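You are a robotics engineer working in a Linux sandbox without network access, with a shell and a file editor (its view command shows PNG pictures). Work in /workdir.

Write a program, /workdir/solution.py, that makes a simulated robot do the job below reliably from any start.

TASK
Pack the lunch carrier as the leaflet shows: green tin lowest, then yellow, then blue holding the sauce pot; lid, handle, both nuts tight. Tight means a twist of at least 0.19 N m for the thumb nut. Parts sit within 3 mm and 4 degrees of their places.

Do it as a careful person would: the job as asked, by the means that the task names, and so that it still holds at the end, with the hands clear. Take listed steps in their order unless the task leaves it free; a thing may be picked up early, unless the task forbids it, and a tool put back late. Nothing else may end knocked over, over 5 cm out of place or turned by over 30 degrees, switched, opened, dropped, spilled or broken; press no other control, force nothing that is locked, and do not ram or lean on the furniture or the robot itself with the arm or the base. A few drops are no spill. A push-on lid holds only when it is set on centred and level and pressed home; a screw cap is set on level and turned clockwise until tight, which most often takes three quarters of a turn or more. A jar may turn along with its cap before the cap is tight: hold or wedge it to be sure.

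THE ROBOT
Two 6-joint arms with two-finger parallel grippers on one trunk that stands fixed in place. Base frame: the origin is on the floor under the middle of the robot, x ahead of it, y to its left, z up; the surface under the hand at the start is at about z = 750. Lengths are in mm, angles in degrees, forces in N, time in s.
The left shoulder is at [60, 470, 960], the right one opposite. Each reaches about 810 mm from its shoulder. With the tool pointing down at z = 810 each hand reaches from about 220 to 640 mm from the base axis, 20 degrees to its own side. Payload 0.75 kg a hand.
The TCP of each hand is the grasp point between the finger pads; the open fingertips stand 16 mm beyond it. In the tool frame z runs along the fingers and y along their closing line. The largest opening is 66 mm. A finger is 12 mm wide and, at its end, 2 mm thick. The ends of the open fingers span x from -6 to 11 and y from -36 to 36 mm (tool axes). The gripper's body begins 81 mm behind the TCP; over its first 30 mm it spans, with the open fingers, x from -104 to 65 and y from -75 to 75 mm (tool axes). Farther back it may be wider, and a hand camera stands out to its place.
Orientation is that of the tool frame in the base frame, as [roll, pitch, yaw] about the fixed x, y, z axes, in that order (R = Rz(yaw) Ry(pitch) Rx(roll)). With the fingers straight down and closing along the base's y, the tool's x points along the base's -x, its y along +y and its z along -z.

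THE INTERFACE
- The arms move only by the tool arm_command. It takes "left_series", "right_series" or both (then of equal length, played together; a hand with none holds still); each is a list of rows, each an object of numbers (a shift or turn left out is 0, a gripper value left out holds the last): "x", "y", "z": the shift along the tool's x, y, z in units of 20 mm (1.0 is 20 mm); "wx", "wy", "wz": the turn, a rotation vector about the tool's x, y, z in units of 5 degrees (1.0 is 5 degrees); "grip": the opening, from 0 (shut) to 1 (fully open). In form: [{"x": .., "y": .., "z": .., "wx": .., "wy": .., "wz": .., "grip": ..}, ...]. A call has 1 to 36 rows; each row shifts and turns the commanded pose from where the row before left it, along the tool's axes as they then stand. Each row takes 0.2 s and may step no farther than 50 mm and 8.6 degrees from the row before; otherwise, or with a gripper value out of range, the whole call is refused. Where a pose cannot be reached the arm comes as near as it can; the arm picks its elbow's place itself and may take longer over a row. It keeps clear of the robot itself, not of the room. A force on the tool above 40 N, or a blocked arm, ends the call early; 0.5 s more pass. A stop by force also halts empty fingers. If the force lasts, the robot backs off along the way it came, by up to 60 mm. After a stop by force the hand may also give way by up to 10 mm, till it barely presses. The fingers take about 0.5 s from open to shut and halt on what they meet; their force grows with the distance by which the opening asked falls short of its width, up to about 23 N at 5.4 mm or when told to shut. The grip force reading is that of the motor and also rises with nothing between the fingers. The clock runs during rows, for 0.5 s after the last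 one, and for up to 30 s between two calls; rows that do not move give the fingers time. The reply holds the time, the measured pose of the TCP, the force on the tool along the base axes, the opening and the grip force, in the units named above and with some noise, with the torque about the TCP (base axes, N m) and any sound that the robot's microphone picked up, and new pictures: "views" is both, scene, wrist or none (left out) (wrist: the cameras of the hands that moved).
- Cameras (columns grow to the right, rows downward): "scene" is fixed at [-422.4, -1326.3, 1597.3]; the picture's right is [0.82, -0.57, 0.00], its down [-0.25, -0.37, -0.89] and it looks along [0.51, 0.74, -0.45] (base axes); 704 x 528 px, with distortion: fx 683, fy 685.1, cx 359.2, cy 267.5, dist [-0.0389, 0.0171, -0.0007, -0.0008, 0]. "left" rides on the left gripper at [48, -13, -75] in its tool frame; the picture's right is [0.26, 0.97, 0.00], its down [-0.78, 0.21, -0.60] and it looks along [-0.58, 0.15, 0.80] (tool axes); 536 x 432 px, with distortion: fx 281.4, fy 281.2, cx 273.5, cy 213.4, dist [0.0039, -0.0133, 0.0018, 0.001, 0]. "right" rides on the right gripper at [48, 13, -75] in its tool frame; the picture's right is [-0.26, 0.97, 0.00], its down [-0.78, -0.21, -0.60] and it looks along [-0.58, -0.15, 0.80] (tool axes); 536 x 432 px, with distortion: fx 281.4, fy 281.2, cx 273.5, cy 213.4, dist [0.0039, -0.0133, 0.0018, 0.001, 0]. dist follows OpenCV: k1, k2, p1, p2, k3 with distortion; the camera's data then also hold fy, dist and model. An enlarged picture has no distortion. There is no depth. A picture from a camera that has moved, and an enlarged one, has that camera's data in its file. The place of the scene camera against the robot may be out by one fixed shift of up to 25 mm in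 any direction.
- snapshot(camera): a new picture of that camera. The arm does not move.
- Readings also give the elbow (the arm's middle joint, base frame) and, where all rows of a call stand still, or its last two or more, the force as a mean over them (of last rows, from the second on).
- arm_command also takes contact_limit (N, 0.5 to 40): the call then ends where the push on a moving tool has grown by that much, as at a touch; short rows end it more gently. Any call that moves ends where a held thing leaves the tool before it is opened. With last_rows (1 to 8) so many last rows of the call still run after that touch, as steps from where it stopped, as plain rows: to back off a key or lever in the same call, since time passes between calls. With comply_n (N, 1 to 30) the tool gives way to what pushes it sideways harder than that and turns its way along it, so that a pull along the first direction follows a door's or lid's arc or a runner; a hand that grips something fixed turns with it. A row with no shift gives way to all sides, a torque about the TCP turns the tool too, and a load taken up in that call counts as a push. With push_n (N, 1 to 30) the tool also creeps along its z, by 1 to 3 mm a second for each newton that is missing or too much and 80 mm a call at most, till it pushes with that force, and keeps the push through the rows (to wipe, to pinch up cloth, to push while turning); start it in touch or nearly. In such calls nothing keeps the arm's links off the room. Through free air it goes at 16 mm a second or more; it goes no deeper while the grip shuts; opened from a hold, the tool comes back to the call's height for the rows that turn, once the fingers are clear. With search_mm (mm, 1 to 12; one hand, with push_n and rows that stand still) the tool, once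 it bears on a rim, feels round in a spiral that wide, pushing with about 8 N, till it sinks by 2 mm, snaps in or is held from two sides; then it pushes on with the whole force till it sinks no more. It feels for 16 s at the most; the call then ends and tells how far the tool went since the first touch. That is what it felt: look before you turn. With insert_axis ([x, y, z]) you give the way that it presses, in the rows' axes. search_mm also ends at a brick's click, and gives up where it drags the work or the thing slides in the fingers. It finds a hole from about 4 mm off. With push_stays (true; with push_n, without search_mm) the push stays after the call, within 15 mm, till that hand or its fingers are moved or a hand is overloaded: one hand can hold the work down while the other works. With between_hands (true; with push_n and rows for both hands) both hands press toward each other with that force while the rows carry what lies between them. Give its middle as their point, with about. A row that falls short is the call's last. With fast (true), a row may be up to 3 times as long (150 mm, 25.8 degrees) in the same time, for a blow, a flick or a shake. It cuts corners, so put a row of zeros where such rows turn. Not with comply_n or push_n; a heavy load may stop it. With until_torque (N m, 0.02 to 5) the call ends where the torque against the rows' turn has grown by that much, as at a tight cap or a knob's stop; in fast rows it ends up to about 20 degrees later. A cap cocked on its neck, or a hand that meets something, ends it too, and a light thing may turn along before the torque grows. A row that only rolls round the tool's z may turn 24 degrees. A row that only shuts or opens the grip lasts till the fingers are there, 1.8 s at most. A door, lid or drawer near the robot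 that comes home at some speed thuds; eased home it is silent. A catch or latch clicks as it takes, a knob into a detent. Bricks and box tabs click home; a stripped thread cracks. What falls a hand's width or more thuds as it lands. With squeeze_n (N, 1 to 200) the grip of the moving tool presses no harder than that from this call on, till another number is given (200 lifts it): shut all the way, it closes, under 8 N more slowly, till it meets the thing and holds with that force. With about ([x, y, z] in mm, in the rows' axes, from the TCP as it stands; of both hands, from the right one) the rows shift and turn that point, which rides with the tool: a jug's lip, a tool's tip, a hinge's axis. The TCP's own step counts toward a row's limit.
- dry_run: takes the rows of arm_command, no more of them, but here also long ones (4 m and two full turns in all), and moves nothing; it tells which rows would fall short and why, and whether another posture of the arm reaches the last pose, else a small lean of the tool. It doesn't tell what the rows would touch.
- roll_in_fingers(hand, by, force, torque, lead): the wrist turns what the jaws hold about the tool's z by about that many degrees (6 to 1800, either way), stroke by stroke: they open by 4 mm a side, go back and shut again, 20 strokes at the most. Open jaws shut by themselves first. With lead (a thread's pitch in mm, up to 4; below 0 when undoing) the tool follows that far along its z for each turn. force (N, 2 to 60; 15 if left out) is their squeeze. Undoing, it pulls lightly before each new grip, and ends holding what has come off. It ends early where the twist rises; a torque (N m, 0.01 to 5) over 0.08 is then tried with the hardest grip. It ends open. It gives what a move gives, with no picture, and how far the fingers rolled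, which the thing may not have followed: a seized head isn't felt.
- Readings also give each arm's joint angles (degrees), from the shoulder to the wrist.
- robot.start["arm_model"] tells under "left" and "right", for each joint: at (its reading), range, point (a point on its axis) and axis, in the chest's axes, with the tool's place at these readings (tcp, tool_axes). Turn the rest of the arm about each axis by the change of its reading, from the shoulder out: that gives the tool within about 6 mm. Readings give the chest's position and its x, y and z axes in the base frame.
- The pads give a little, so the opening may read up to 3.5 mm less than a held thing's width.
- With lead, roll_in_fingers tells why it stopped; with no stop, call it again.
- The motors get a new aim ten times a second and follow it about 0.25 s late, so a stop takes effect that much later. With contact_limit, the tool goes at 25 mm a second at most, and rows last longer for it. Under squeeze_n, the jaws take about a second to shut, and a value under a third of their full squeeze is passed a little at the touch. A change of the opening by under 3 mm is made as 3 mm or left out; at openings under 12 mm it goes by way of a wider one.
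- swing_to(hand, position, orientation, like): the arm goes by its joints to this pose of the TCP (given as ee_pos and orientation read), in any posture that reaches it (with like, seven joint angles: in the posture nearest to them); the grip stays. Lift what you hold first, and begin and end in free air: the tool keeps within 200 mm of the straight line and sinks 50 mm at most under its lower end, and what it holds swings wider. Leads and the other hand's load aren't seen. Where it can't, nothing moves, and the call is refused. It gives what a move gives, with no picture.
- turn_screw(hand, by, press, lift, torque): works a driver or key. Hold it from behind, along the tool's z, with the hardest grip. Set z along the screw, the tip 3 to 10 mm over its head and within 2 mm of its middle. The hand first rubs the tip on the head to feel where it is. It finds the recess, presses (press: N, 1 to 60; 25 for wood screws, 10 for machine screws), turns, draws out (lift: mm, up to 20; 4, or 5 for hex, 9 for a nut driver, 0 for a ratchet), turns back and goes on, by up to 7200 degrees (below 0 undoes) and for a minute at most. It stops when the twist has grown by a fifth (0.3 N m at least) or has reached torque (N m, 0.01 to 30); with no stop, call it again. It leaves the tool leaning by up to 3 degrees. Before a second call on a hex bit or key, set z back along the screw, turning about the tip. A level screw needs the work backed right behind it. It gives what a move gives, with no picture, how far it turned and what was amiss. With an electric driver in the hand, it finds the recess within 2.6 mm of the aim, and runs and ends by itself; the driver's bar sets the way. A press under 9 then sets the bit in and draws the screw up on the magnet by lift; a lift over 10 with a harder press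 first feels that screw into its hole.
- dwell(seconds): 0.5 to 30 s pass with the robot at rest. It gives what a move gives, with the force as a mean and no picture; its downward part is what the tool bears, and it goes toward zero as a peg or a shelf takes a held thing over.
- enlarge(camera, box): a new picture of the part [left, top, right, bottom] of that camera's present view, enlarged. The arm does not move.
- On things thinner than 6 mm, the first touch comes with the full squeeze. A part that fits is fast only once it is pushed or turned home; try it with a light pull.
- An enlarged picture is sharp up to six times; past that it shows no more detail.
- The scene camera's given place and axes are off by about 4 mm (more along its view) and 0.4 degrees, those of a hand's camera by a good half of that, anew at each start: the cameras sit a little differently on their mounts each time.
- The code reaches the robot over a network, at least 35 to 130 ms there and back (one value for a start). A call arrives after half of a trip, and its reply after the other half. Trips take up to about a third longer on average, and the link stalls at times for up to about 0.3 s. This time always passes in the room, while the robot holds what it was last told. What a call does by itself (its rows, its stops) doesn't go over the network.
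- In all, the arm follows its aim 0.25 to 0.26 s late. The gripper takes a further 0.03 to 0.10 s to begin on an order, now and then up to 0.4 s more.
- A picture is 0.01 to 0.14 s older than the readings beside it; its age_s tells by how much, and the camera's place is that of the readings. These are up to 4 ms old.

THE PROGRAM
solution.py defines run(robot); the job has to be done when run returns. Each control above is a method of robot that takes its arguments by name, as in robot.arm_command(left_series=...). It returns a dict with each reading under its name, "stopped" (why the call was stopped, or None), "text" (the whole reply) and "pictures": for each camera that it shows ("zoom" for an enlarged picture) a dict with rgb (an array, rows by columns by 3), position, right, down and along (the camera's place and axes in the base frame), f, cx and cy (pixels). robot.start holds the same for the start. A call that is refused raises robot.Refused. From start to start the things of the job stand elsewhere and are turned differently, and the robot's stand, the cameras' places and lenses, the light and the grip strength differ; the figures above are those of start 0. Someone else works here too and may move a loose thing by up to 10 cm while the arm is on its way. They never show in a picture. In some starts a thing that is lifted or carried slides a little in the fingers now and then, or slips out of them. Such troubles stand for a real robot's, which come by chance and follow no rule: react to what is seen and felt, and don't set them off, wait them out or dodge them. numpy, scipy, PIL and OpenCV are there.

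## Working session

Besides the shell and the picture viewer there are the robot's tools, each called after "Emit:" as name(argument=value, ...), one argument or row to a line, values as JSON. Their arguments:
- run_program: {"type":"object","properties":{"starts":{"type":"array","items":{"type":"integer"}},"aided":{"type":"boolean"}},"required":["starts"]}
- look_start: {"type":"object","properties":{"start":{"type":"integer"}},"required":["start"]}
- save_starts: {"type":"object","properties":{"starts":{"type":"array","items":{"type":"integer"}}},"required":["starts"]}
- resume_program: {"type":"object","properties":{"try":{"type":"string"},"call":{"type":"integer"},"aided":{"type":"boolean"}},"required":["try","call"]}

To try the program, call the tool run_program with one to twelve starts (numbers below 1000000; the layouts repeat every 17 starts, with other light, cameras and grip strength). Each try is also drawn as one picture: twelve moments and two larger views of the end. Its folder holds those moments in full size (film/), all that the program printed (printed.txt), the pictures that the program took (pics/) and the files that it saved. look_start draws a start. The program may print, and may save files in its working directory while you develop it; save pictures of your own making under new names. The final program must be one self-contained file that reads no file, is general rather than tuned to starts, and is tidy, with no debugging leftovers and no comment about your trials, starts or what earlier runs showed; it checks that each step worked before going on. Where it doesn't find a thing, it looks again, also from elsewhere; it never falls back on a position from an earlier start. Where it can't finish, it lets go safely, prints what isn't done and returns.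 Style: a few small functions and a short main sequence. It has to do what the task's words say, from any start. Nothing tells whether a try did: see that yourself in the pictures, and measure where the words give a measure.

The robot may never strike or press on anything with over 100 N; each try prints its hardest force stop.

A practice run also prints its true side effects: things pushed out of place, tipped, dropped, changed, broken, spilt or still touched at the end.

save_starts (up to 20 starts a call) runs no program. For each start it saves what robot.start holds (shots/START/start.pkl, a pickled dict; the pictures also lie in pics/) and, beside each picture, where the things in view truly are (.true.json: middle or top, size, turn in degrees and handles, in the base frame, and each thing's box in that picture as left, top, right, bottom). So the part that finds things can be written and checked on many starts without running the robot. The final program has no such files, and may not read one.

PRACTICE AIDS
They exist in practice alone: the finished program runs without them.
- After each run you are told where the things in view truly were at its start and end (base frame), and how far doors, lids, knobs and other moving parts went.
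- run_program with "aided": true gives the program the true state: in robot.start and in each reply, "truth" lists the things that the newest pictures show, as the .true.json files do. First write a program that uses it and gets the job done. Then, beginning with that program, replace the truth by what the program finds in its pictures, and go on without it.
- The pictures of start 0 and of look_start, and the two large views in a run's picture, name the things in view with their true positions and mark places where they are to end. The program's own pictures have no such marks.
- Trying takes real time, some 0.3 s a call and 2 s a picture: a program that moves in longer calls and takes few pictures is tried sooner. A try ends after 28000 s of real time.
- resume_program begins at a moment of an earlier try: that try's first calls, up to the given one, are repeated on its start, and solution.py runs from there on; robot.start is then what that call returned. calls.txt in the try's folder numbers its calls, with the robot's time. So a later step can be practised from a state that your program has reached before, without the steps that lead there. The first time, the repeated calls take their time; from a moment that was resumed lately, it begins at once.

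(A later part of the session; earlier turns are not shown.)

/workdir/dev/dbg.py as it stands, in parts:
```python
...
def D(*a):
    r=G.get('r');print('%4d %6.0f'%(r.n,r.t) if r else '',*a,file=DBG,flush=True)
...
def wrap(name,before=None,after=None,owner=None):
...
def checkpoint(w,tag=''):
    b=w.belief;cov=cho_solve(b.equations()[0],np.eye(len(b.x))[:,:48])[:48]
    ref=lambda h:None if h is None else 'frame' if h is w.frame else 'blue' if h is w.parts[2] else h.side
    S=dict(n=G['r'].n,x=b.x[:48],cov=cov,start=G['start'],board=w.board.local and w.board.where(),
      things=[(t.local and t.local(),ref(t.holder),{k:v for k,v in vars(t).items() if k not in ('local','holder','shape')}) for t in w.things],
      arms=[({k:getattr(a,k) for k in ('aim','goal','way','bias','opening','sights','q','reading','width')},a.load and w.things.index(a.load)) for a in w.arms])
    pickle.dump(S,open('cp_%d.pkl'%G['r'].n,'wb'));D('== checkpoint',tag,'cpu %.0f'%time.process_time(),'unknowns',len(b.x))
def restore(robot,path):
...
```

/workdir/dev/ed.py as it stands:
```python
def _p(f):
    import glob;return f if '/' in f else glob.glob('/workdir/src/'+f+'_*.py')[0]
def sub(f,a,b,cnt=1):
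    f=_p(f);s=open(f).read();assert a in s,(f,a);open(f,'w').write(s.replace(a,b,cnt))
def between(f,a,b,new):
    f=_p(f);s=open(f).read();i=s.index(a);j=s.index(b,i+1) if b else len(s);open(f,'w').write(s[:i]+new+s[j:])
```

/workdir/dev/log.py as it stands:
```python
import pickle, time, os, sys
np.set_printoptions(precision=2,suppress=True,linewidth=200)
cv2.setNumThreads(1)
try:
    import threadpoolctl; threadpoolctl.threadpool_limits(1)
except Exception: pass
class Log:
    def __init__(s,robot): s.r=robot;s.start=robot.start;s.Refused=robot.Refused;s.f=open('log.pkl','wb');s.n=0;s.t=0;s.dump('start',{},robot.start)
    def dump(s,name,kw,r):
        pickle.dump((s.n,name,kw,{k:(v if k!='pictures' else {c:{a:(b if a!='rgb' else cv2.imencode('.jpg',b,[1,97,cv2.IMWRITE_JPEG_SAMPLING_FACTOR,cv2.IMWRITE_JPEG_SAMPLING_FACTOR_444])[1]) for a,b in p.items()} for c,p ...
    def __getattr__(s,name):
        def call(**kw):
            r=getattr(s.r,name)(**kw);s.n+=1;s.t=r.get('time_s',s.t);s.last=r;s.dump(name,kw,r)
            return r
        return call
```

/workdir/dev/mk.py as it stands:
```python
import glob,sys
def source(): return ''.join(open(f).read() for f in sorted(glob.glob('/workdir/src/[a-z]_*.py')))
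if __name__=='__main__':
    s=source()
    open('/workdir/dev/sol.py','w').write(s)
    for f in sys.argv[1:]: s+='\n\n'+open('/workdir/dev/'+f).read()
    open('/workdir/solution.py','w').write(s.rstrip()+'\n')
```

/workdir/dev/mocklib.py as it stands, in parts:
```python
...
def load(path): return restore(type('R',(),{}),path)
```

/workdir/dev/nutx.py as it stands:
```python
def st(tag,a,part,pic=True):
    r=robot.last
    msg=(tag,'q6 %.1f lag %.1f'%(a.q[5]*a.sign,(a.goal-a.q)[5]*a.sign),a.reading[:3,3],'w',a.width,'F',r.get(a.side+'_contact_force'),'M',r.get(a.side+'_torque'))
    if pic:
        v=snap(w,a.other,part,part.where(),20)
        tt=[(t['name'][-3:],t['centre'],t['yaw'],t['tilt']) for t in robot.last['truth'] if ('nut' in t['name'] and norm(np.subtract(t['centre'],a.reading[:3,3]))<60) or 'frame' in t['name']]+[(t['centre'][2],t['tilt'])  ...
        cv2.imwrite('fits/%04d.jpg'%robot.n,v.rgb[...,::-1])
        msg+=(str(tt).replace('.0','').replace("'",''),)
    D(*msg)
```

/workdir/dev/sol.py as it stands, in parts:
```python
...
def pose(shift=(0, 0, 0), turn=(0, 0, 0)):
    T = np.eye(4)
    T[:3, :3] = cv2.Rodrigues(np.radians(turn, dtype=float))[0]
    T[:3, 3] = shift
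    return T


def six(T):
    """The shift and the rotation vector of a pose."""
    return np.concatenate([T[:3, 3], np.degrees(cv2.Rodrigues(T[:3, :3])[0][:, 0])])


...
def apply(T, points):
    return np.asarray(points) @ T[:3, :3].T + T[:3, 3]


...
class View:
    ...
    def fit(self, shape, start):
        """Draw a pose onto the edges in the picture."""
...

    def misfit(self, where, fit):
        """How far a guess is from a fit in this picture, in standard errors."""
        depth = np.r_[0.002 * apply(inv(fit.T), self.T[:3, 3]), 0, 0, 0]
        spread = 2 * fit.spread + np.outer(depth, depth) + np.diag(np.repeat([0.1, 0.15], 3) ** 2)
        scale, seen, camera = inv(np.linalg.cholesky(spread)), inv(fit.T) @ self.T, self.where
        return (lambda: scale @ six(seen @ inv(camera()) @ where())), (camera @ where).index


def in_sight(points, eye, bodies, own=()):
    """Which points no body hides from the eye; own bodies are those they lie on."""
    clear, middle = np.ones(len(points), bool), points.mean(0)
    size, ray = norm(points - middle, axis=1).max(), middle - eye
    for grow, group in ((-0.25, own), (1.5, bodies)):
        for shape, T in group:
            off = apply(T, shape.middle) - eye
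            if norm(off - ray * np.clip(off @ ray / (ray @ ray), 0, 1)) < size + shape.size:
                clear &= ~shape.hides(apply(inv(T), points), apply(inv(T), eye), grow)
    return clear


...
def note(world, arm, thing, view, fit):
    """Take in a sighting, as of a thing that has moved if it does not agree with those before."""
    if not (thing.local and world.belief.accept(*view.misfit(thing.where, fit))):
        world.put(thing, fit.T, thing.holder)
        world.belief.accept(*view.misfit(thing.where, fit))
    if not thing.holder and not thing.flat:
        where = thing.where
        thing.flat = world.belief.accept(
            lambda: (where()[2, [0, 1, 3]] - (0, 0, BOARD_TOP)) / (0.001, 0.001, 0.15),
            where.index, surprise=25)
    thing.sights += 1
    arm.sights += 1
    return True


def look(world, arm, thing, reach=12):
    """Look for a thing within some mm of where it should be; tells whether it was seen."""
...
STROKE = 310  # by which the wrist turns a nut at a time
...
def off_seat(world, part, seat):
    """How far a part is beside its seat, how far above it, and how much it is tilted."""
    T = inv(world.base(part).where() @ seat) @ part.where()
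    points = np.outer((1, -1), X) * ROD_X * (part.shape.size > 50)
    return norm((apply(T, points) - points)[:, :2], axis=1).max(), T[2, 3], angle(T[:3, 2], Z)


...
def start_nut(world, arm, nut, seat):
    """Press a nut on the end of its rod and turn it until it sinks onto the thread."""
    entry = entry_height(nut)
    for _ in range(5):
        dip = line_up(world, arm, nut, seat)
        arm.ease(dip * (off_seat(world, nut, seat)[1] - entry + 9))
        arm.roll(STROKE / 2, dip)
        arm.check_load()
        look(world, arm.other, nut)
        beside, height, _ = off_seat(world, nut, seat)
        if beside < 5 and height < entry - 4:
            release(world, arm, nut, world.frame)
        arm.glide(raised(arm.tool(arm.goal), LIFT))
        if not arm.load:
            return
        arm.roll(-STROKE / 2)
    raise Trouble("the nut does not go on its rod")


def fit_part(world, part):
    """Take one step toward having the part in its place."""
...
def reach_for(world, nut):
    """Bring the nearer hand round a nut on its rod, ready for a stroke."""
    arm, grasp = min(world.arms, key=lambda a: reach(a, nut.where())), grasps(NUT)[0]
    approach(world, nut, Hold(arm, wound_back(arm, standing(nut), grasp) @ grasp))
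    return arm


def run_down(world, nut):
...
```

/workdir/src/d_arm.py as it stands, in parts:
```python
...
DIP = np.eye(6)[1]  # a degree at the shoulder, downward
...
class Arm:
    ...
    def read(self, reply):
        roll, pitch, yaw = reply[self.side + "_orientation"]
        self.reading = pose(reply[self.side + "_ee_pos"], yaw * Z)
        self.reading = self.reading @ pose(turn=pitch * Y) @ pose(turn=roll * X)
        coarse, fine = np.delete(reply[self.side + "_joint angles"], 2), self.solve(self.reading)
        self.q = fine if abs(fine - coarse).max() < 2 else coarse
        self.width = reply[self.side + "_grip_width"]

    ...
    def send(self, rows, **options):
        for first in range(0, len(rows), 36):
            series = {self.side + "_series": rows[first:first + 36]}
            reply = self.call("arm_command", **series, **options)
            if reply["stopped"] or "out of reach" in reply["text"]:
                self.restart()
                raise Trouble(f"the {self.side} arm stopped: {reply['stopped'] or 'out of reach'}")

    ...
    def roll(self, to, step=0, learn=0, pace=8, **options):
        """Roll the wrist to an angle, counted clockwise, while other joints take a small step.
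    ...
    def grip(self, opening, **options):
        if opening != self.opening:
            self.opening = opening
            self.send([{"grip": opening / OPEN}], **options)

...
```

```bash
cd /workdir && awk '$1+0>=535' runs/027*/dbg.txt | cut -c1-200 | sed 's/  */ /g'
```

```text
 538 1062 roll q6 155.1 lag -0.1 [428. -99.2 932.7] w 24.8 F [1.8, 0.1, -0.5] M [-0.11, 0.15, 0.05] [(ame, [406, -32, 839], -69, 0), (nut, [430, -96, 918], -13, 0), (889, 0)]
 541 1072 roll q6 -154.7 lag -0.3 [426. -97.1 933.8] w 35.0 F [-5.1, -4.0, -3.3] M [0.12, -0.15, -0.02]
 545 1082 roll q6 154.6 lag 0.4 [429.1 -99.7 933. ] w 24.8 F [-2.2, -4.5, -0.2] M [0.05, 0.01, 0.02] [(ame, [408, -32, 839], -70, 0), (nut, [431, -96, 917], 38, 0), (889, 0)]
 548 1093 roll q6 -154.9 lag -0.1 [427.9 -97.2 935.2] w 35.0 F [0.7, 1.4, -0.3] M [-0.04, 0.04, 0.01]
 552 1103 roll q6 154.5 lag 0.5 [428.7 -99.4 933.7] w 24.6 F [0.3, -2.0, 6.5] M [-0.18, -0.11, 0.04] [(ame, [408, -32, 839], -70, 0), (nut, [431, -96, 916], 88, 0), (889, 0)]
 555 1114 roll q6 -155.4 lag 0.4 [426.5 -97.1 932.7] w 35.4 F [-2.9, -2.2, -1.1] M [0.02, -0.06, 0.01]
 559 1124 roll q6 155.1 lag -0.1 [428.9 -99.5 931.4] w 24.8 F [3.7, 3.0, 12.4] M [-0.17, 0.13, 0.05] [(ame, [408, -32, 839], -71, 0), (nut, [431, -96, 915], 139, 0), (889, 0)]
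 562 1135 roll q6 -155.1 lag 0.1 [426. -96.7 930.5] w 34.7 F [-0.4, 0.2, 0.0] M [0.02, -0.07, -0.01]
 563 1137 == checkpoint fit_part nut cpu 5 unknowns 150
 563 1137 PICK nut right lean 30 [-4. 0. 19.] -> [326. 81. 758. 0. 0. 46.]
 567 1158 saw nut r 0.80/90 n 2 flat [ 435.2 -174.1 757. ] err [-0.8 0.9 -1. ] yaw 0.0 tilt 0.4/0 z [758.0, 772.0]
 572 1165 trimmed in 3 [0.6 0.4 1.2] w 35.6
 575 1170 held 24.6
 578 1179 let go 24.6
 581 1182 saw nut r 0.94/90 n 1 flat [328.8 83.6 758. ] err [-2.2 1.6 -0. ] yaw 0.0 tilt 0.0/0 z [758.0, 772.0]
 581 1182 == checkpoint fit_part nut cpu 12 unknowns 180
 581 1182 PICK nut left lean 0 [ 0. 0. 20.] -> [376. 32. 907. 0. 0. -8.]
 585 1195 saw nut l 0.98/90 n 2 flat [328.4 83.1 757.9] err [-2.6 1.1 -0.1] yaw 0.0 tilt 0.0/0 z [758.0, 772.0]
 588 1200 trimmed in 1 [-0.5 0.5 -1.2] w 35.0
 591 1205 held 25.1
 594 1212 saw nut l 0.94/50 n 1 [375. 32.5 947.6] err [-3.1 2.6 -0.4] yaw 0.0 tilt 0.8/0 z [947.0, 962.0]
 597 1217 saw nut r 0.77/88 n 2 [375.4 32.5 949.3] err [-3.6 2.6 0.3] yaw 0.0 tilt 1.1/1 z [949.0, 964.0]
 598 1217 saw frame r 0.55/91 n 1 flat [404.9 -29.6 758. ] err [-4.1 2.4 0. ] yaw 2.2 tilt 0.0/0 z [758.0, 920.0]
 600 1224 no fit NUT [375. 32. 950.] None
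 601 1224 saw frame r 0.55/168 n 2 flat [405.3 -30.1 758. ] err [-3.7 1.9 0. ] yaw 1.7 tilt 0.0/0 z [758.0, 920.0]
 603 1228 saw nut r 0.57/30 n 3 [376.3 31.3 952. ] err [-2.7 1.5 0. ] yaw 0.0 tilt 1.8/1 z [951.0, 966.0]
 604 1228 saw frame r 0.55/130 n 3 flat [406. -30.4 758.1] err [-3.1 1.7 0.1] yaw 1.4 tilt 0.0/0 z [758.0, 920.0]
 612 1239 trimmed in 7 [-0.4 -0. -0.4 -0. 2.4] w 24.8
 613 1239 saw nut r 0.66/41 n 4 [382.1 32.9 928.5] err [-3. 1. -0.5] yaw 0.0 tilt 1.0/1 z [929.0, 944.0]
 613 1239 off_seat nut [ 0.5 21.4 1. ]
 624 1251 trimmed in 11 [-0.2 -0. -0.2 -0. -0.6] w 24.8
 625 1251 saw nut r 0.58/43 n 5 [382.2 33.1 925.5] err [-2.9 1.2 -0.5] yaw 0.0 tilt 0.6/0 z [926.0, 940.0]
 625 1251 off_seat nut [ 0.3 18.4 0.5]
 625 1251 off_seat nut [ 0.3 18.4 0.5]
 629 1263 roll q6 155.0 lag 0.0 [387.1 30.7 930.9] w 24.4 F [5.2, -5.7, 9.3] M [0.26, 0.12, 0.03] [(ame, [409, -32, 839], -71, 0), (nut, [386, 32, 920], 169, 0), (889, 0)]
 630 1263 saw nut r 0.78/72 n 1 [390.3 32.2 909.1] err [ 4.3 0.2 -3.9] yaw 0.0 tilt 0.1/0 z [913.0, 927.0]
 630 1263 off_seat nut [8.2 2. 0.1]
 633 1275 roll q6 -154.8 lag -0.2 [386. 31.1 985.6] w 24.6 F [-1.1, 2.8, -9.5] M [0.11, 0.07, 0.01]
 635 1277 saw nut l 0.71/52 n 1 [379.9 42.9 963.7] err [-2.4 -0.7 0.1] yaw 0.0 tilt 22.0/29 z [956.0, 985.0]
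 637 1280 saw nut r 0.53/57 n 2 [379.7 44.2 963.5] err [-2.7 0. -0.3] yaw 0.0 tilt 27.2/29 z [956.0, 984.0]
 638 1280 no fit FRAME [406. -30. 758.] 0.07/143
 641 1290 saw nut r 1.00/42 n 3 [378.8 44.1 963.1] err [-2.6 1. -0.7] yaw 0.0 tilt 26.7/28 z [955.0, 984.0]
 642 1290 no fit FRAME [406. -30. 758.] 0.06/134
 644 1296 saw nut r 0.95/43 n 4 [378.7 44. 963. ] err [-2.8 0.9 -0.7] yaw 0.0 tilt 26.5/28 z [955.0, 984.0]
 645 1296 !! fit out of sight
 645 1296 no fit FRAME [406. -30. 758.] None
 649 1314 no fit NUT [378. 44. 963.] 0.34/58
 650 1314 no fit FRAME [406. -30. 758.] 0.08/171
 653 1325 saw nut r 0.91/33 n 5 [378.2 43.9 962.9] err [-3.3 0.8 0.2] yaw 0.0 tilt 26.4/28 z [955.0, 984.0]
 654 1325 no fit FRAME [406. -30. 758.] 0.08/200
 654 1325 !! measure lost the frame
 654 1325 RECOVER lost the frame
 657 1336 !! send the left arm stopped: stopped in row 23 (left hand): the force on the tool passed its limit at 53 N (the readings are from after the stop); the commanded pose is now the measured o
 657 1336 Traceback (most recent call last):
 657 1336 == checkpoint END cpu 23 unknowns 282
```

```bash
cd /workdir && python - <<'E'
import sys; sys.path.insert(0,'dev')
from ed import *
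between('e','    def misfit(','def in_sight','''    def misfit(self, thing, fit):
        """How far the guess of a thing's pose is from a fit in this picture, in standard errors."""
        depth = np.r_[0.18 / thing.shape.size * apply(inv(fit.T), self.T[:3, 3]), 0, 0, 0]
        spread = 2 * fit.spread + np.outer(depth, depth) + np.diag(np.repeat([0.1, 0.15], 3) ** 2)
        scale, seen = inv(np.linalg.cholesky(spread)), inv(fit.T) @ self.T
        camera, where = self.where, thing.where
        return (lambda: scale @ six(seen @ inv(camera()) @ where())), (camera @ where).index


''')
sub('g','view.misfit(thing.where, fit)','view.misfit(thing, fit)',2)
sub('k','''        look(world, arm.other, nut)
        beside, height, _ = off_seat(world, nut, seat)
        if beside < 5 and height < entry - 4:''','''        look(world, arm, nut)
        beside, height, _ = off_seat(world, nut, seat)
        if beside < 9 and height < entry - 4:''')
E
cat > dev/resume.py <<'E'
w=restore(robot,'/workdir/runs/027_start9/cp_581.pkl');exec(open('/workdir/dev/nutx.py').read())
part=w.parts[7]
wrap('roll',None,lambda r,a,to,*x,**k:st('roll',a,part,a.opening==0),Arm)
fit_part(w,part)
checkpoint(w)
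run_down(w,part)
checkpoint(w)
a=reach_for(w,part)
checkpoint(w)
try:
  for k in range(4):
    a.grip(0)
    a.roll(STROKE/2,DIP*0.1,until_torque=0.1)
    a.grip(35)
    a.roll(-STROKE/2,learn=1)
except Trouble:
    st('stop',a,part)
a.call('dwell',seconds=1);st('dwell',a,part)
checkpoint(w)
E
python dev/mk.py log.py dbg.py
```

```text
(no output)
```

Emit:
resume_program(
  try="027_start9",
  call=581,
  aided=true,
)

```text
start 9: the program ran to its end; ended at 1434 s after 102 calls; force stops 0; side effects: lc nut is still touched; picture: runs/028_start9/film.png
truly, at the start (base frame, mm): carrier frame middle [430.0, -64.0, 839.0], turned -90.0 degrees; green food tin middle [435.0, 121.0, 779.0], turned -90.0 degrees; yellow food tin middle [351.0, -249.0, 779.0], turned -90.0 degrees; blue food tin middle [413.0, 310.0, 779.0], turned 33.0 degrees; red sauce pot middle [296.0, 61.0, 769.0], turned 35.0 degrees; carrier lid middle [460.0, -433.0, 768.0], turned 12.0 degrees; carrier handle middle [320.0, -59.0, 781.0], turned -90.0 degrees; thumb nut middle [436.0, -176.0, 765.0], turned -13.0 degrees; thumb nut middle [497.0, -248.0, 765.0], turned -66.0 degrees; long bamboo board middle [395.0, -64.0, 754.0], turned -90.0 degrees; rice crumb middle [562.0, -226.0, 753.0], turned -90.0 degrees; rice crumb middle [590.0, -202.0, 753.0], turned -20.0 degrees; lunch leaflet middle [613.0, -35.0, 874.0], turned -90.0 degrees; rice crumb middle [622.0, -214.0, 753.0], turned -170.0 degrees; dirty spoon middle [730.0, -311.0, 766.0], turned 1.0 degrees; swirl plate middle [710.0, -342.0, 761.0], turned -90.0 degrees
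truly, at the end (base frame, mm): carrier frame middle [411.0, -31.0, 839.0], turned -71.0 degrees; green food tin middle [411.0, -32.0, 787.0], turned -72.0 degrees; yellow food tin middle [411.0, -32.0, 825.0], turned -71.0 degrees; blue food tin middle [412.0, -32.0, 863.0], turned 109.0 degrees; carrier lid middle [411.0, -32.0, 889.0], turned 109.0 degrees; carrier handle middle [411.0, -30.0, 922.0], turned -71.0 degrees; thumb nut middle [389.0, 33.0, 914.0], turned 80.0 degrees; thumb nut middle [433.0, -96.0, 915.0], turned 139.0 degrees; long bamboo board middle [396.0, -63.0, 754.0], turned -90.0 degrees; lunch leaflet middle [613.0, -35.0, 874.0], turned -90.0 degrees; rice crumb middle [562.0, -226.0, 753.0], turned -90.0 degrees; rice crumb middle [590.0, -202.0, 753.0], turned -20.0 degrees; rice crumb middle [622.0, -214.0, 753.0], turned -170.0 degrees; dish rag middle [669.0, 264.0, 753.0], its own corners [[570.0, 370.0, 754.0], [652.0, 122.0, 754.0], [762.0, 159.0, 755.0], [684.0, 404.0, 753.0]], 99% lying open; plastic tumbler middle [817.0, 26.0, 805.0], turned -90.0 degrees
```

```bash
cd /workdir && awk '$1+0>=594' runs/028*/dbg.txt | cut -c1-200 | sed 's/  */ /g'
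```

```text
 596 1215 saw nut r 0.58/104 n 2 [375.4 32.8 946.5] err [-2.6 2. -0.5] yaw 0.0 tilt 1.3/0 z [947.0, 962.0]
 597 1215 no fit FRAME [402. -31. 758.] 0.51/73
 600 1230 saw nut r 0.65/37 n 3 [375.3 32.6 950.4] err [-2.7 1.8 0.4] yaw 0.0 tilt 1.0/0 z [950.0, 964.0]
 601 1230 saw frame r 0.53/146 n 1 flat [404.6 -29.9 758. ] err [-4.4 2.1 -0. ] yaw 0.9 tilt 0.0/0 z [758.0, 920.0]
 603 1234 no fit NUT [375. 32. 951.] None
 604 1234 saw frame r 0.61/141 n 2 flat [405.9 -30. 757.9] err [-3.1 2. -0.1] yaw 1.0 tilt 0.0/0 z [758.0, 920.0]
 606 1243 no fit NUT [375. 33. 953.] 0.50/131
 607 1243 saw frame r 0.62/90 n 3 flat [406. -29.9 757.9] err [-3.1 2.1 -0.1] yaw 1.0 tilt 0.0/0 z [758.0, 920.0]
 609 1249 saw nut r 0.58/74 n 4 [375.1 32.7 953.4] err [-1.9 1.7 1.4] yaw 0.0 tilt 0.6/1 z [952.0, 967.0]
 610 1249 saw frame r 0.62/107 n 4 flat [406.1 -29.4 757.9] err [-2.9 2.5 -0.1] yaw 1.0 tilt 0.0/0 z [758.0, 920.0]
 613 1253 trimmed in 2 [ 0.3 1. 0.3 1. -0.6] w 25.1
 614 1253 saw nut r 0.66/64 n 5 [383.4 35.2 925.3] err [-2.7 2.2 0.3] yaw 0.0 tilt 0.8/1 z [924.0, 939.0]
 614 1253 off_seat nut [ 0.8 18.4 0.8]
 616 1255 trimmed in 2 [-0. -0.1 -0. -0.1 -0.7] w 25.1
 617 1255 saw nut r 0.69/61 n 6 [383.2 34.1 925.2] err [-2.9 2.2 1.2] yaw 0.0 tilt 0.9/1 z [924.0, 939.0]
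 617 1255 off_seat nut [ 0.4 18.3 0.9]
 617 1255 off_seat nut [ 0.4 18.3 0.9]
 621 1267 roll q6 155.2 lag -0.2 [391.1 30.4 931.2] w 25.1 F [-0.2, 2.4, 2.7] M [-0.08, 0.03, 0.06] [(ame, [411, -32, 839], -72, 0), (nut, [389, 32, 919], -175, 0), (889, 0)]
 622 1267 saw nut l 1.00/49 n 7 [386.8 34.1 912.5] err [-2.3 2.1 0.5] yaw 0.0 tilt 0.7/0 z [912.0, 926.0]
 622 1267 off_seat nut [3.8 5.5 0.7]
 622 1267 let go 25.1
 624 1271 == checkpoint cpu 8 unknowns 180
 627 1283 saw nut l 0.70/90 n 1 [386.7 34.5 911. ] err [-2.3 2.5 -1. ] yaw 0.0 tilt 0.5/0 z [912.0, 926.0]
 629 1287 trimmed in 0 [0.1 0.7 1.3] w 35.2
 633 1297 roll q6 154.9 lag 0.1 [389.1 31.8 930.8] w 25.1 F [1.5, -0.7, 4.0] M [0.03, 0.07, 0.03] [(ame, [410, -32, 839], -71, 0), (nut, [389, 33, 918], -120, 0), (889, 0)]
 636 1308 roll q6 -154.8 lag -0.2 [388.8 31.5 932.6] w 35.0 F [2.6, -2.8, 0.6] M [0.05, 0.14, 0.0]
 640 1318 roll q6 154.8 lag 0.2 [389.2 31.6 931.5] w 24.4 F [-1.5, 0.9, 4.0] M [0.09, 0.06, 0.03] [(ame, [410, -32, 839], -71, 0), (nut, [388, 33, 918], -70, 0), (889, 0)]
 643 1328 roll q6 -154.8 lag -0.2 [389.8 31.4 932.2] w 35.4 F [-3.8, 6.2, -1.6] M [-0.2, -0.09, 0.0]
 647 1338 roll q6 154.7 lag 0.3 [391.3 31.5 931.2] w 24.4 F [2.0, -2.3, 3.1] M [0.01, 0.14, 0.07] [(ame, [411, -32, 839], -72, 0), (nut, [389, 33, 917], -15, 0), (889, 0)]
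 650 1349 roll q6 -155.2 lag 0.2 [389.5 31.6 930.6] w 35.4 F [-1.8, 1.7, -1.6] M [-0.04, -0.1, -0.01]
 654 1359 roll q6 154.8 lag 0.2 [390.1 32. 929.9] w 25.1 F [0.6, -3.3, 7.2] M [0.18, 0.06, 0.05] [(ame, [411, -32, 839], -71, 0), (nut, [389, 33, 916], 36, 0), (889, 0)]
 657 1370 roll q6 -154.8 lag -0.2 [390. 31.2 930.4] w 35.0 F [-1.2, 2.8, -1.1] M [0.0, -0.07, -0.04]
 661 1380 roll q6 154.9 lag 0.1 [390.7 31.5 929.3] w 24.6 F [3.5, -3.0, 7.9] M [0.18, 0.08, 0.02] [(ame, [411, -31, 839], -71, 0), (nut, [389, 33, 915], 84, 0), (889, 0)]
 664 1391 roll q6 -155.4 lag 0.4 [388.4 31.7 927.4] w 34.5 F [-3.4, 5.7, -1.1] M [-0.13, -0.13, -0.03]
 665 1393 == checkpoint cpu 8 unknowns 186
 667 1394 saw nut l 0.69/90 n 2 [386.5 34.6 909. ] err [-2.5 1.6 1. ] yaw 0.0 tilt 0.2/0 z [908.0, 922.0]
 671 1401 trimmed in 2 [-0.6 -0.7 -0.7] w 34.5
 671 1401 == checkpoint cpu 9 unknowns 192
 675 1416 roll q6 154.4 lag 0.6 [391.7 31.7 927.9] w 24.4 F [-6.5, 9.7, 0.0] M [-0.29, -0.13, 0.05] [(ame, [411, -31, 839], -72, 0), (nut, [390, 33, 914], 138, 0), (889, 0)]
 678 1427 roll q6 -155.3 lag 0.3 [390. 29.9 928.4] w 35.4 F [1.7, -2.4, -1.3] M [0.01, 0.0, -0.02]
 680 1432 !! send the left arm stopped: stopped in row 10 (left hand): the torque grew by the amount asked; the commanded pose is now the measured one
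 681 1432 stop q6 -90.5 lag -0.0 [387.9 30.8 928.1] w 24.4 F [-0.5, 0.8, -0.3] M [0.02, 0.12, -0.09] [(ame, [411, -31, 839], -71, 0), (nut, [389, 33, 914], 80, 0), (889, 0)]
 683 1434 dwell q6 -90.6 lag 0.1 [387.9 30.7 928.1] w 24.4 F [-1.4, 1.9, 0.2] M [-0.02, 0.09, -0.03] [(ame, [411, -31, 839], -71, 0), (nut, [389, 33, 914], 80, 0), (889, 0)]
 683 1434 == checkpoint cpu 9 unknowns 192
 683 1434 == checkpoint END cpu 9 unknowns 192
```

```bash
cd /workdir && cat > dev/resume.py <<'E'
w=restore(robot,'/workdir/runs/028_start9/cp_683.pkl');exec(open('/workdir/dev/nutx.py').read())
part=w.parts[7];a=w.arms[0]
for k in range(16):
    a.roll(a.goal[5]*a.sign+3,pace=1);a.send([{}]*3);st('t',a,part)
D(robot.last['text'])
E
python dev/mk.py log.py dbg.py
```

```text
(no output)
```

Emit:
resume_program(
  try="028_start9",
  call=683,
  aided=true,
)

```text
start 9: the program ran to its end; ended at 1480 s after 48 calls; force stops 0; side effects: lc nut is still touched; picture: runs/029_start9/film.png
truly, at the start (base frame, mm): carrier frame middle [430.0, -64.0, 839.0], turned -90.0 degrees; green food tin middle [435.0, 121.0, 779.0], turned -90.0 degrees; yellow food tin middle [351.0, -249.0, 779.0], turned -90.0 degrees; blue food tin middle [413.0, 310.0, 779.0], turned 33.0 degrees; red sauce pot middle [296.0, 61.0, 769.0], turned 35.0 degrees; carrier lid middle [460.0, -433.0, 768.0], turned 12.0 degrees; carrier handle middle [320.0, -59.0, 781.0], turned -90.0 degrees; thumb nut middle [436.0, -176.0, 765.0], turned -13.0 degrees; thumb nut middle [497.0, -248.0, 765.0], turned -66.0 degrees; long bamboo board middle [395.0, -64.0, 754.0], turned -90.0 degrees; rice crumb middle [562.0, -226.0, 753.0], turned -90.0 degrees; rice crumb middle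 [590.0, -202.0, 753.0], turned -20.0 degrees; lunch leaflet middle [613.0, -35.0, 874.0], turned -90.0 degrees; rice crumb middle [622.0, -214.0, 753.0], turned -170.0 degrees; dirty spoon middle [730.0, -311.0, 766.0], turned 1.0 degrees; swirl plate middle [710.0, -342.0, 761.0], turned -90.0 degrees
truly, at the end (base frame, mm): carrier frame middle [414.0, -32.0, 839.0], turned -74.0 degrees; green food tin middle [414.0, -33.0, 787.0], turned -74.0 degrees; yellow food tin middle [414.0, -33.0, 825.0], turned -74.0 degrees; blue food tin middle [415.0, -32.0, 863.0], turned 107.0 degrees; carrier lid middle [414.0, -32.0, 889.0], turned 107.0 degrees; carrier handle middle [414.0, -31.0, 922.0], turned -74.0 degrees; thumb nut middle [395.0, 33.0, 914.0], turned 57.0 degrees; thumb nut middle [433.0, -97.0, 915.0], turned 136.0 degrees; long bamboo board middle [396.0, -63.0, 754.0], turned -90.0 degrees; lunch leaflet middle [613.0, -35.0, 874.0], turned -90.0 degrees; rice crumb middle [562.0, -226.0, 753.0], turned -90.0 degrees; rice crumb middle [590.0, -202.0, 753.0], turned -20.0 degrees; rice crumb middle [622.0, -214.0, 753.0], turned -170.0 degrees; dish rag middle [669.0, 264.0, 753.0], its own corners [[570.0, 370.0, 754.0], [652.0, 122.0, 754.0], [762.0, 159.0, 755.0], [684.0, 404.0, 753.0]], 99% lying open; plastic tumbler middle [817.0, 26.0, 805.0], turned -90.0 degrees
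```

```bash
cd /workdir && awk '$1+0>=594' runs/029*/dbg.txt | cut -c1-200 | sed 's/  */ /g'
```

```text
 686 1436 t q6 -88.3 lag 0.8 [387.9 30.6 927.9] w 24.4 F [-0.6, 0.0, 1.1] M [0.03, 0.11, 0.1] [(ame, [411, -31, 839], -71, 0), (nut, [389, 33, 914], 78, 0), (889, 0)]
 689 1439 t q6 -85.2 lag 0.7 [387.8 30.6 927.9] w 24.4 F [1.4, -1.8, 3.0] M [0.09, 0.22, 0.09] [(ame, [411, -31, 839], -71, 0), (nut, [389, 33, 914], 76, 0), (889, 0)]
 692 1442 t q6 -82.1 lag 0.6 [387.8 30.9 927.9] w 24.4 F [2.5, -3.6, 3.5] M [0.32, 0.17, 0.13] [(ame, [411, -31, 839], -71, 0), (nut, [389, 33, 914], 74, 0), (889, 0)]
 695 1445 t q6 -79.5 lag 1.0 [387.8 31. 927.9] w 24.4 F [1.1, -3.0, 3.3] M [0.0, 0.1, 0.1] [(ame, [411, -31, 839], -71, 0), (nut, [389, 33, 914], 72, 0), (889, 0)]
 698 1448 t q6 -76.3 lag 0.8 [387.8 31. 927.8] w 24.4 F [1.1, -2.1, 3.3] M [0.11, 0.15, 0.11] [(ame, [411, -31, 839], -71, 0), (nut, [390, 33, 914], 70, 0), (889, 0)]
 701 1451 t q6 -73.6 lag 1.1 [387.8 31.2 928.2] w 24.4 F [-2.3, 2.8, 0.0] M [-0.18, 0.0, 0.14] [(ame, [411, -31, 839], -72, 0), (nut, [390, 33, 914], 68, 0), (889, 0)]
 704 1454 t q6 -70.4 lag 0.9 [388. 31.4 928.2] w 24.4 F [-2.1, 3.9, 0.5] M [-0.13, 0.02, 0.1] [(ame, [411, -31, 839], -72, 0), (nut, [390, 33, 914], 66, 0), (889, 0)]
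 707 1457 t q6 -67.5 lag 1.0 [388.1 31.4 928.1] w 24.4 F [-1.1, 2.5, 0.5] M [-0.12, 0.03, 0.14] [(ame, [412, -31, 839], -72, 0), (nut, [390, 33, 914], 65, 0), (889, 0)]
 710 1460 t q6 -64.5 lag 1.0 [388.7 31.6 928.2] w 24.4 F [-2.9, 5.3, -0.6] M [-0.14, 0.03, 0.14] [(ame, [412, -31, 839], -72, 0), (nut, [391, 33, 914], 63, 0), (889, 0)]
 713 1462 t q6 -61.4 lag 0.9 [388.5 31.7 928.1] w 24.4 F [6.0, -7.4, 5.7] M [0.19, 0.09, 0.16] [(ame, [412, -31, 839], -72, 0), (nut, [391, 33, 914], 62, 0), (889, 0)]
 716 1465 t q6 -57.9 lag 0.4 [388.2 32. 928.2] w 24.2 F [1.4, -2.1, 3.1] M [0.18, 0.03, -0.01] [(ame, [412, -31, 839], -72, 0), (nut, [391, 34, 914], 61, 0), (889, 0)]
 719 1468 t q6 -55.3 lag 0.8 [387.9 32. 928. ] w 23.9 F [3.1, -4.0, 5.3] M [0.24, 0.09, 0.16] [(ame, [412, -31, 839], -73, 0), (nut, [392, 34, 914], 60, 0), (889, 0)]
 722 1471 t q6 -52.1 lag 0.6 [388. 32.2 928. ] w 23.7 F [2.6, -4.2, 3.8] M [0.24, 0.11, 0.1] [(ame, [413, -32, 839], -73, 0), (nut, [392, 33, 914], 59, 0), (889, 0)]
 725 1474 t q6 -48.8 lag 0.4 [388.3 32.4 928.1] w 23.2 F [-5.3, 9.6, -0.1] M [-0.11, -0.06, 0.08] [(ame, [413, -32, 839], -73, 0), (nut, [393, 33, 914], 59, 0), (889, 0)]
 728 1477 t q6 -46.1 lag 0.6 [388.9 32.9 928. ] w 23.0 F [-0.5, 1.5, -0.5] M [-0.02, 0.0, 0.1] [(ame, [414, -32, 839], -74, 0), (nut, [394, 33, 914], 58, 0), (889, 0)]
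 731 1480 t q6 -43.2 lag 0.7 [389. 33.1 928. ] w 23.0 F [-1.7, 4.7, 0.5] M [0.0, 0.01, 0.08] [(ame, [414, -32, 839], -74, 0), (nut, [395, 33, 914], 57, 0), (889, 0)]
 731 1480 5.95 times; it has an f, cx and cy of its own
 731 1480 == checkpoint END cpu 2 unknowns 114
```

```bash
cd /workdir && cat > dev/resume.py <<'E'
w=restore(robot,'/workdir/runs/028_start9/cp_683.pkl');exec(open('/workdir/dev/nutx.py').read())
part=w.parts[7];a=w.arms[0]
for tq in (0.1,0.15,0.2,0.25,0.3,0.35,0.4):
    try: a.roll(a.goal[5]*a.sign+40,until_torque=tq)
    except Trouble: pass
    D(robot.last['left_gripper_force'])
    st('t %.2f'%tq,a,part)
E
python dev/mk.py log.py dbg.py
```

```text
(no output)
```

Emit:
resume_program(
  try="028_start9",
  call=683,
  aided=true,
)

```text
start 9: the program ran to its end; ended at 1448 s after 14 calls; force stops 0; side effects: lc nut is still touched; picture: runs/030_start9/film.png
truly, at the start (base frame, mm): carrier frame middle [430.0, -64.0, 839.0], turned -90.0 degrees; green food tin middle [435.0, 121.0, 779.0], turned -90.0 degrees; yellow food tin middle [351.0, -249.0, 779.0], turned -90.0 degrees; blue food tin middle [413.0, 310.0, 779.0], turned 33.0 degrees; red sauce pot middle [296.0, 61.0, 769.0], turned 35.0 degrees; carrier lid middle [460.0, -433.0, 768.0], turned 12.0 degrees; carrier handle middle [320.0, -59.0, 781.0], turned -90.0 degrees; thumb nut middle [436.0, -176.0, 765.0], turned -13.0 degrees; thumb nut middle [497.0, -248.0, 765.0], turned -66.0 degrees; long bamboo board middle [395.0, -64.0, 754.0], turned -90.0 degrees; rice crumb middle [562.0, -226.0, 753.0], turned -90.0 degrees; rice crumb middle [590.0, -202.0, 753.0], turned -20.0 degrees; lunch leaflet middle [613.0, -35.0, 874.0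], turned -90.0 degrees; rice crumb middle [622.0, -214.0, 753.0], turned -170.0 degrees; dirty spoon middle [730.0, -311.0, 766.0], turned 1.0 degrees; swirl plate middle [710.0, -342.0, 761.0], turned -90.0 degrees
truly, at the end (base frame, mm): carrier frame middle [394.0, -43.0, 839.0], turned -94.0 degrees; green food tin middle [394.0, -44.0, 787.0], turned -95.0 degrees; yellow food tin middle [394.0, -44.0, 825.0], turned -94.0 degrees; blue food tin middle [395.0, -44.0, 863.0], turned 86.0 degrees; carrier lid middle [394.0, -44.0, 889.0], turned 86.0 degrees; carrier handle middle [394.0, -42.0, 922.0], turned -95.0 degrees; thumb nut middle [399.0, 24.0, 914.0], turned 24.0 degrees; thumb nut middle [389.0, -111.0, 915.0], turned 116.0 degrees; long bamboo board middle [396.0, -63.0, 754.0], turned -90.0 degrees; lunch leaflet middle [613.0, -35.0, 874.0], turned -90.0 degrees; rice crumb middle [562.0, -226.0, 753.0], turned -90.0 degrees; rice crumb middle [590.0, -202.0, 753.0], turned -20.0 degrees; rice crumb middle [622.0, -214.0, 753.0], turned -170.0 degrees; dish rag middle [669.0, 264.0, 753.0], its own corners [[570.0, 370.0, 754.0], [652.0, 122.0, 754.0], [762.0, 159.0, 755.0], [684.0, 404.0, 753.0]], 99% lying open; plastic tumbler middle [817.0, 26.0, 805.0], turned -90.0 degrees
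```

```bash
cd /workdir && awk '$1+0>=594' runs/030*/dbg.txt | cut -c1-200 | sed 's/  */ /g;s/; the commanded.*//'
```

```text
 684 1435 !! send the left arm stopped: stopped in row 3 (left hand): the torque grew by the amount asked
 684 1435 20.2
 685 1435 t 0.10 q6 -85.7 lag -0.0 [387.9 30.8 928.2] w 24.4 F [1.7, -4.2, 1.3] M [0.29, 0.1, -0.13] [(ame, [411, -31, 839], -71, 0), (nut, [389, 33, 914], 77, 0), (889, 0)]
 686 1436 !! send the left arm stopped: stopped in row 3 (left hand): the torque grew by the amount asked
 686 1436 19.7
 687 1436 t 0.15 q6 -71.9 lag -0.0 [387.6 31.2 928.3] w 24.4 F [-1.7, 1.4, 0.4] M [-0.08, 0.06, -0.07] [(ame, [411, -31, 839], -71, 0), (nut, [389, 33, 914], 68, 0), (889, 0)]
 688 1439 !! send the left arm stopped: stopped in row 6 (left hand): the torque grew by the amount asked
 688 1439 20.4
 689 1439 t 0.20 q6 -38.4 lag -0.0 [387.8 32.9 928.1] w 22.3 F [0.2, -0.1, -0.1] M [-0.13, 0.07, -0.06] [(ame, [414, -33, 839], -73, 0), (nut, [395, 32, 914], 57, 0), (889, 0)]
 690 1441 !! send the left arm stopped: stopped in row 3 (left hand): the torque grew by the amount asked
 690 1441 19.8
 691 1441 t 0.25 q6 -27.1 lag -0.0 [389.4 34.3 928. ] w 22.3 F [0.1, -1.5, 2.3] M [0.06, -0.05, -0.1] [(ame, [413, -33, 839], -75, 0), (nut, [396, 32, 914], 46, 0), (889, 0)]
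 692 1444 !! send the left arm stopped: stopped in row 7 (left hand): the torque grew by the amount asked
 692 1444 19.8
 693 1444 t 0.30 q6 10.9 lag -0.0 [394.1 37.7 928.2] w 19.1 F [-2.3, 2.1, -0.4] M [-0.17, -0.04, 0.04] [(ame, [394, -39, 839], -94, 0), (nut, [399, 29, 914], 23, 0), (889, 0)]
 694 1446 !! send the left arm stopped: stopped in row 5 (left hand): the held thing left the tool
 694 1446 13.9
 695 1446 t 0.35 q6 40.0 lag -0.0 [396.1 39.6 929.4] w 0.0 F [-1.3, 1.9, 2.0] M [-0.13, -0.05, 0.0] [(ame, [394, -43, 839], -94, 0), (nut, [399, 24, 914], 24, 0), (889, 0)]
 696 1448 14.6
 697 1448 t 0.40 q6 79.6 lag 0.4 [396.5 40.3 929.5] w 0.0 F [-0.5, 1.9, 0.0] M [-0.05, -0.05, 0.02] [(ame, [394, -43, 839], -94, 0), (nut, [399, 24, 914], 24, 0), (889, 0)]
 697 1448 == checkpoint END cpu 1 unknowns 114
```

```bash
cd /workdir && python - <<'E'
import pickle,sys,glob
sys.path.insert(0,'dev')
from sol import *
np.set_printoptions(precision=2,suppress=True)
f=open('/workdir/runs/030_start9/log.pkl','rb')
try:
  while 1:
    n,name,kw,r=pickle.load(f)
    if name=='arm_command':
        ro,p,y=r['left_orientation'];T=pose(turn=y*Z)@pose(turn=p*Y)@pose(turn=ro*X);print(n,'x',T[:3,0],'y',T[:3,1],r['left_grip_width'],r['left_gripper_force'],[l for l in r['text'].split('\n') if not l.startswith(('left_','right_','chest','time','stopped'))])
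except EOFError: pass
ims=[cv2.resize(cv2.imread(glob.glob('runs/%s*.jpg'%n)[0]),(536,432)) for n in ('028_start9/fits/0622','030_start9/fits/0685','030_start9/fits/0689','030_start9/fits/0693','030_start9/fits/0695','030_start9/fits/0697')]
cv2.imwrite('tmp/s.png',(255*(np.vstack([np.hstack(ims[:3]),np.hstack(ims[3:])])/255)**.7).astype('u1'))
E
```

```text
684 x [-0.85 -0.53 -0.03] y [-0.53  0.85 -0.01] 24.4 20.2 ["left joints allow a turn about the tool's z of: [260.0, -80.0]"]
686 x [-0.95 -0.31 -0.03] y [-0.31  0.95  0.01] 24.4 19.7 ["left joints allow a turn about the tool's z of: [240.0, -100.0]"]
688 x [-0.96  0.27 -0.02] y [0.27 0.96 0.02] 22.3 20.4 ["left joints allow a turn about the tool's z of: [210.0, -130.0]"]
690 x [-0.89  0.45 -0.02] y [0.45 0.89 0.03] 22.3 19.8 ["left joints allow a turn about the tool's z of: [200.0, -140.0]"]
692 x [-0.44  0.9   0.01] y [0.9  0.43 0.04] 19.1 19.8 ["left joints allow a turn about the tool's z of: [160.0, -180.0]"]
694 x [0.05 1.   0.03] y [ 1.   -0.06  0.04] 0.0 13.9 ["left joints allow a turn about the tool's z of: [130.0, -210.0]"]
696 x [0.68 0.73 0.05] y [ 0.73 -0.68  0.01] 0.0 14.6 ["left joints allow a turn about the tool's z of: [90.0, -250.0]"]
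```

View /workdir/tmp/s.png

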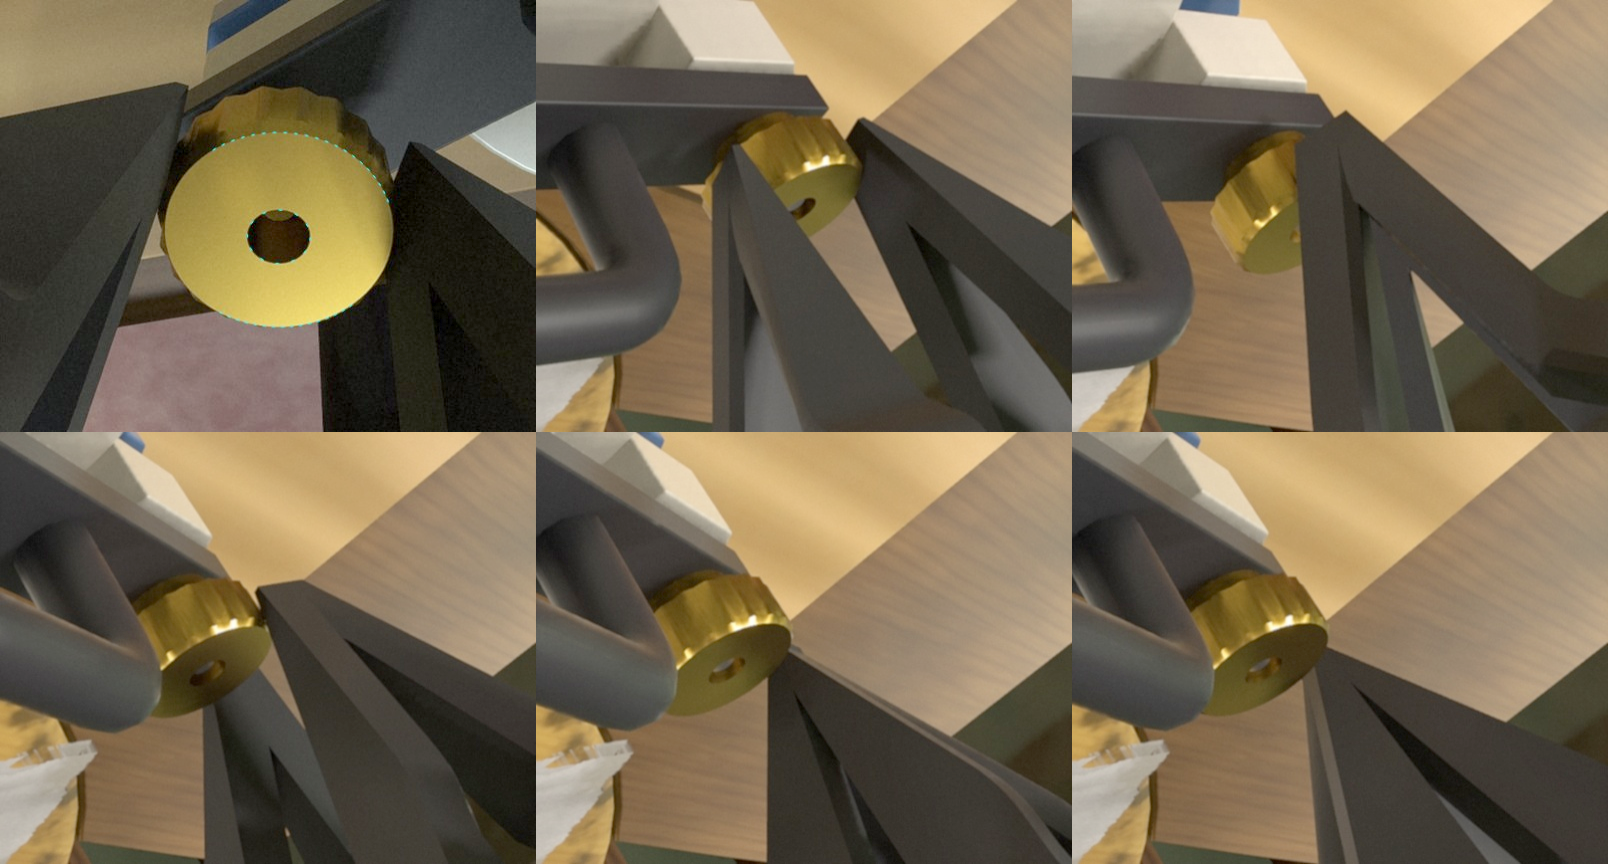

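```bash
cd /workdir && python - <<'E'
import pickle,sys,glob,cv2,numpy as np
ims=[cv2.resize(cv2.imread(glob.glob('runs/%s*.jpg'%n)[0]),(536,432)) for n in ('024_start9/fits/0536','024_start9/fits/0542','024_start9/fits/0538')]
cv2.imwrite('tmp/s.png',(255*np.clip(np.hstack(ims)/160,0,1)**.6).astype('u1'))
E
```

```text
(no output)
```

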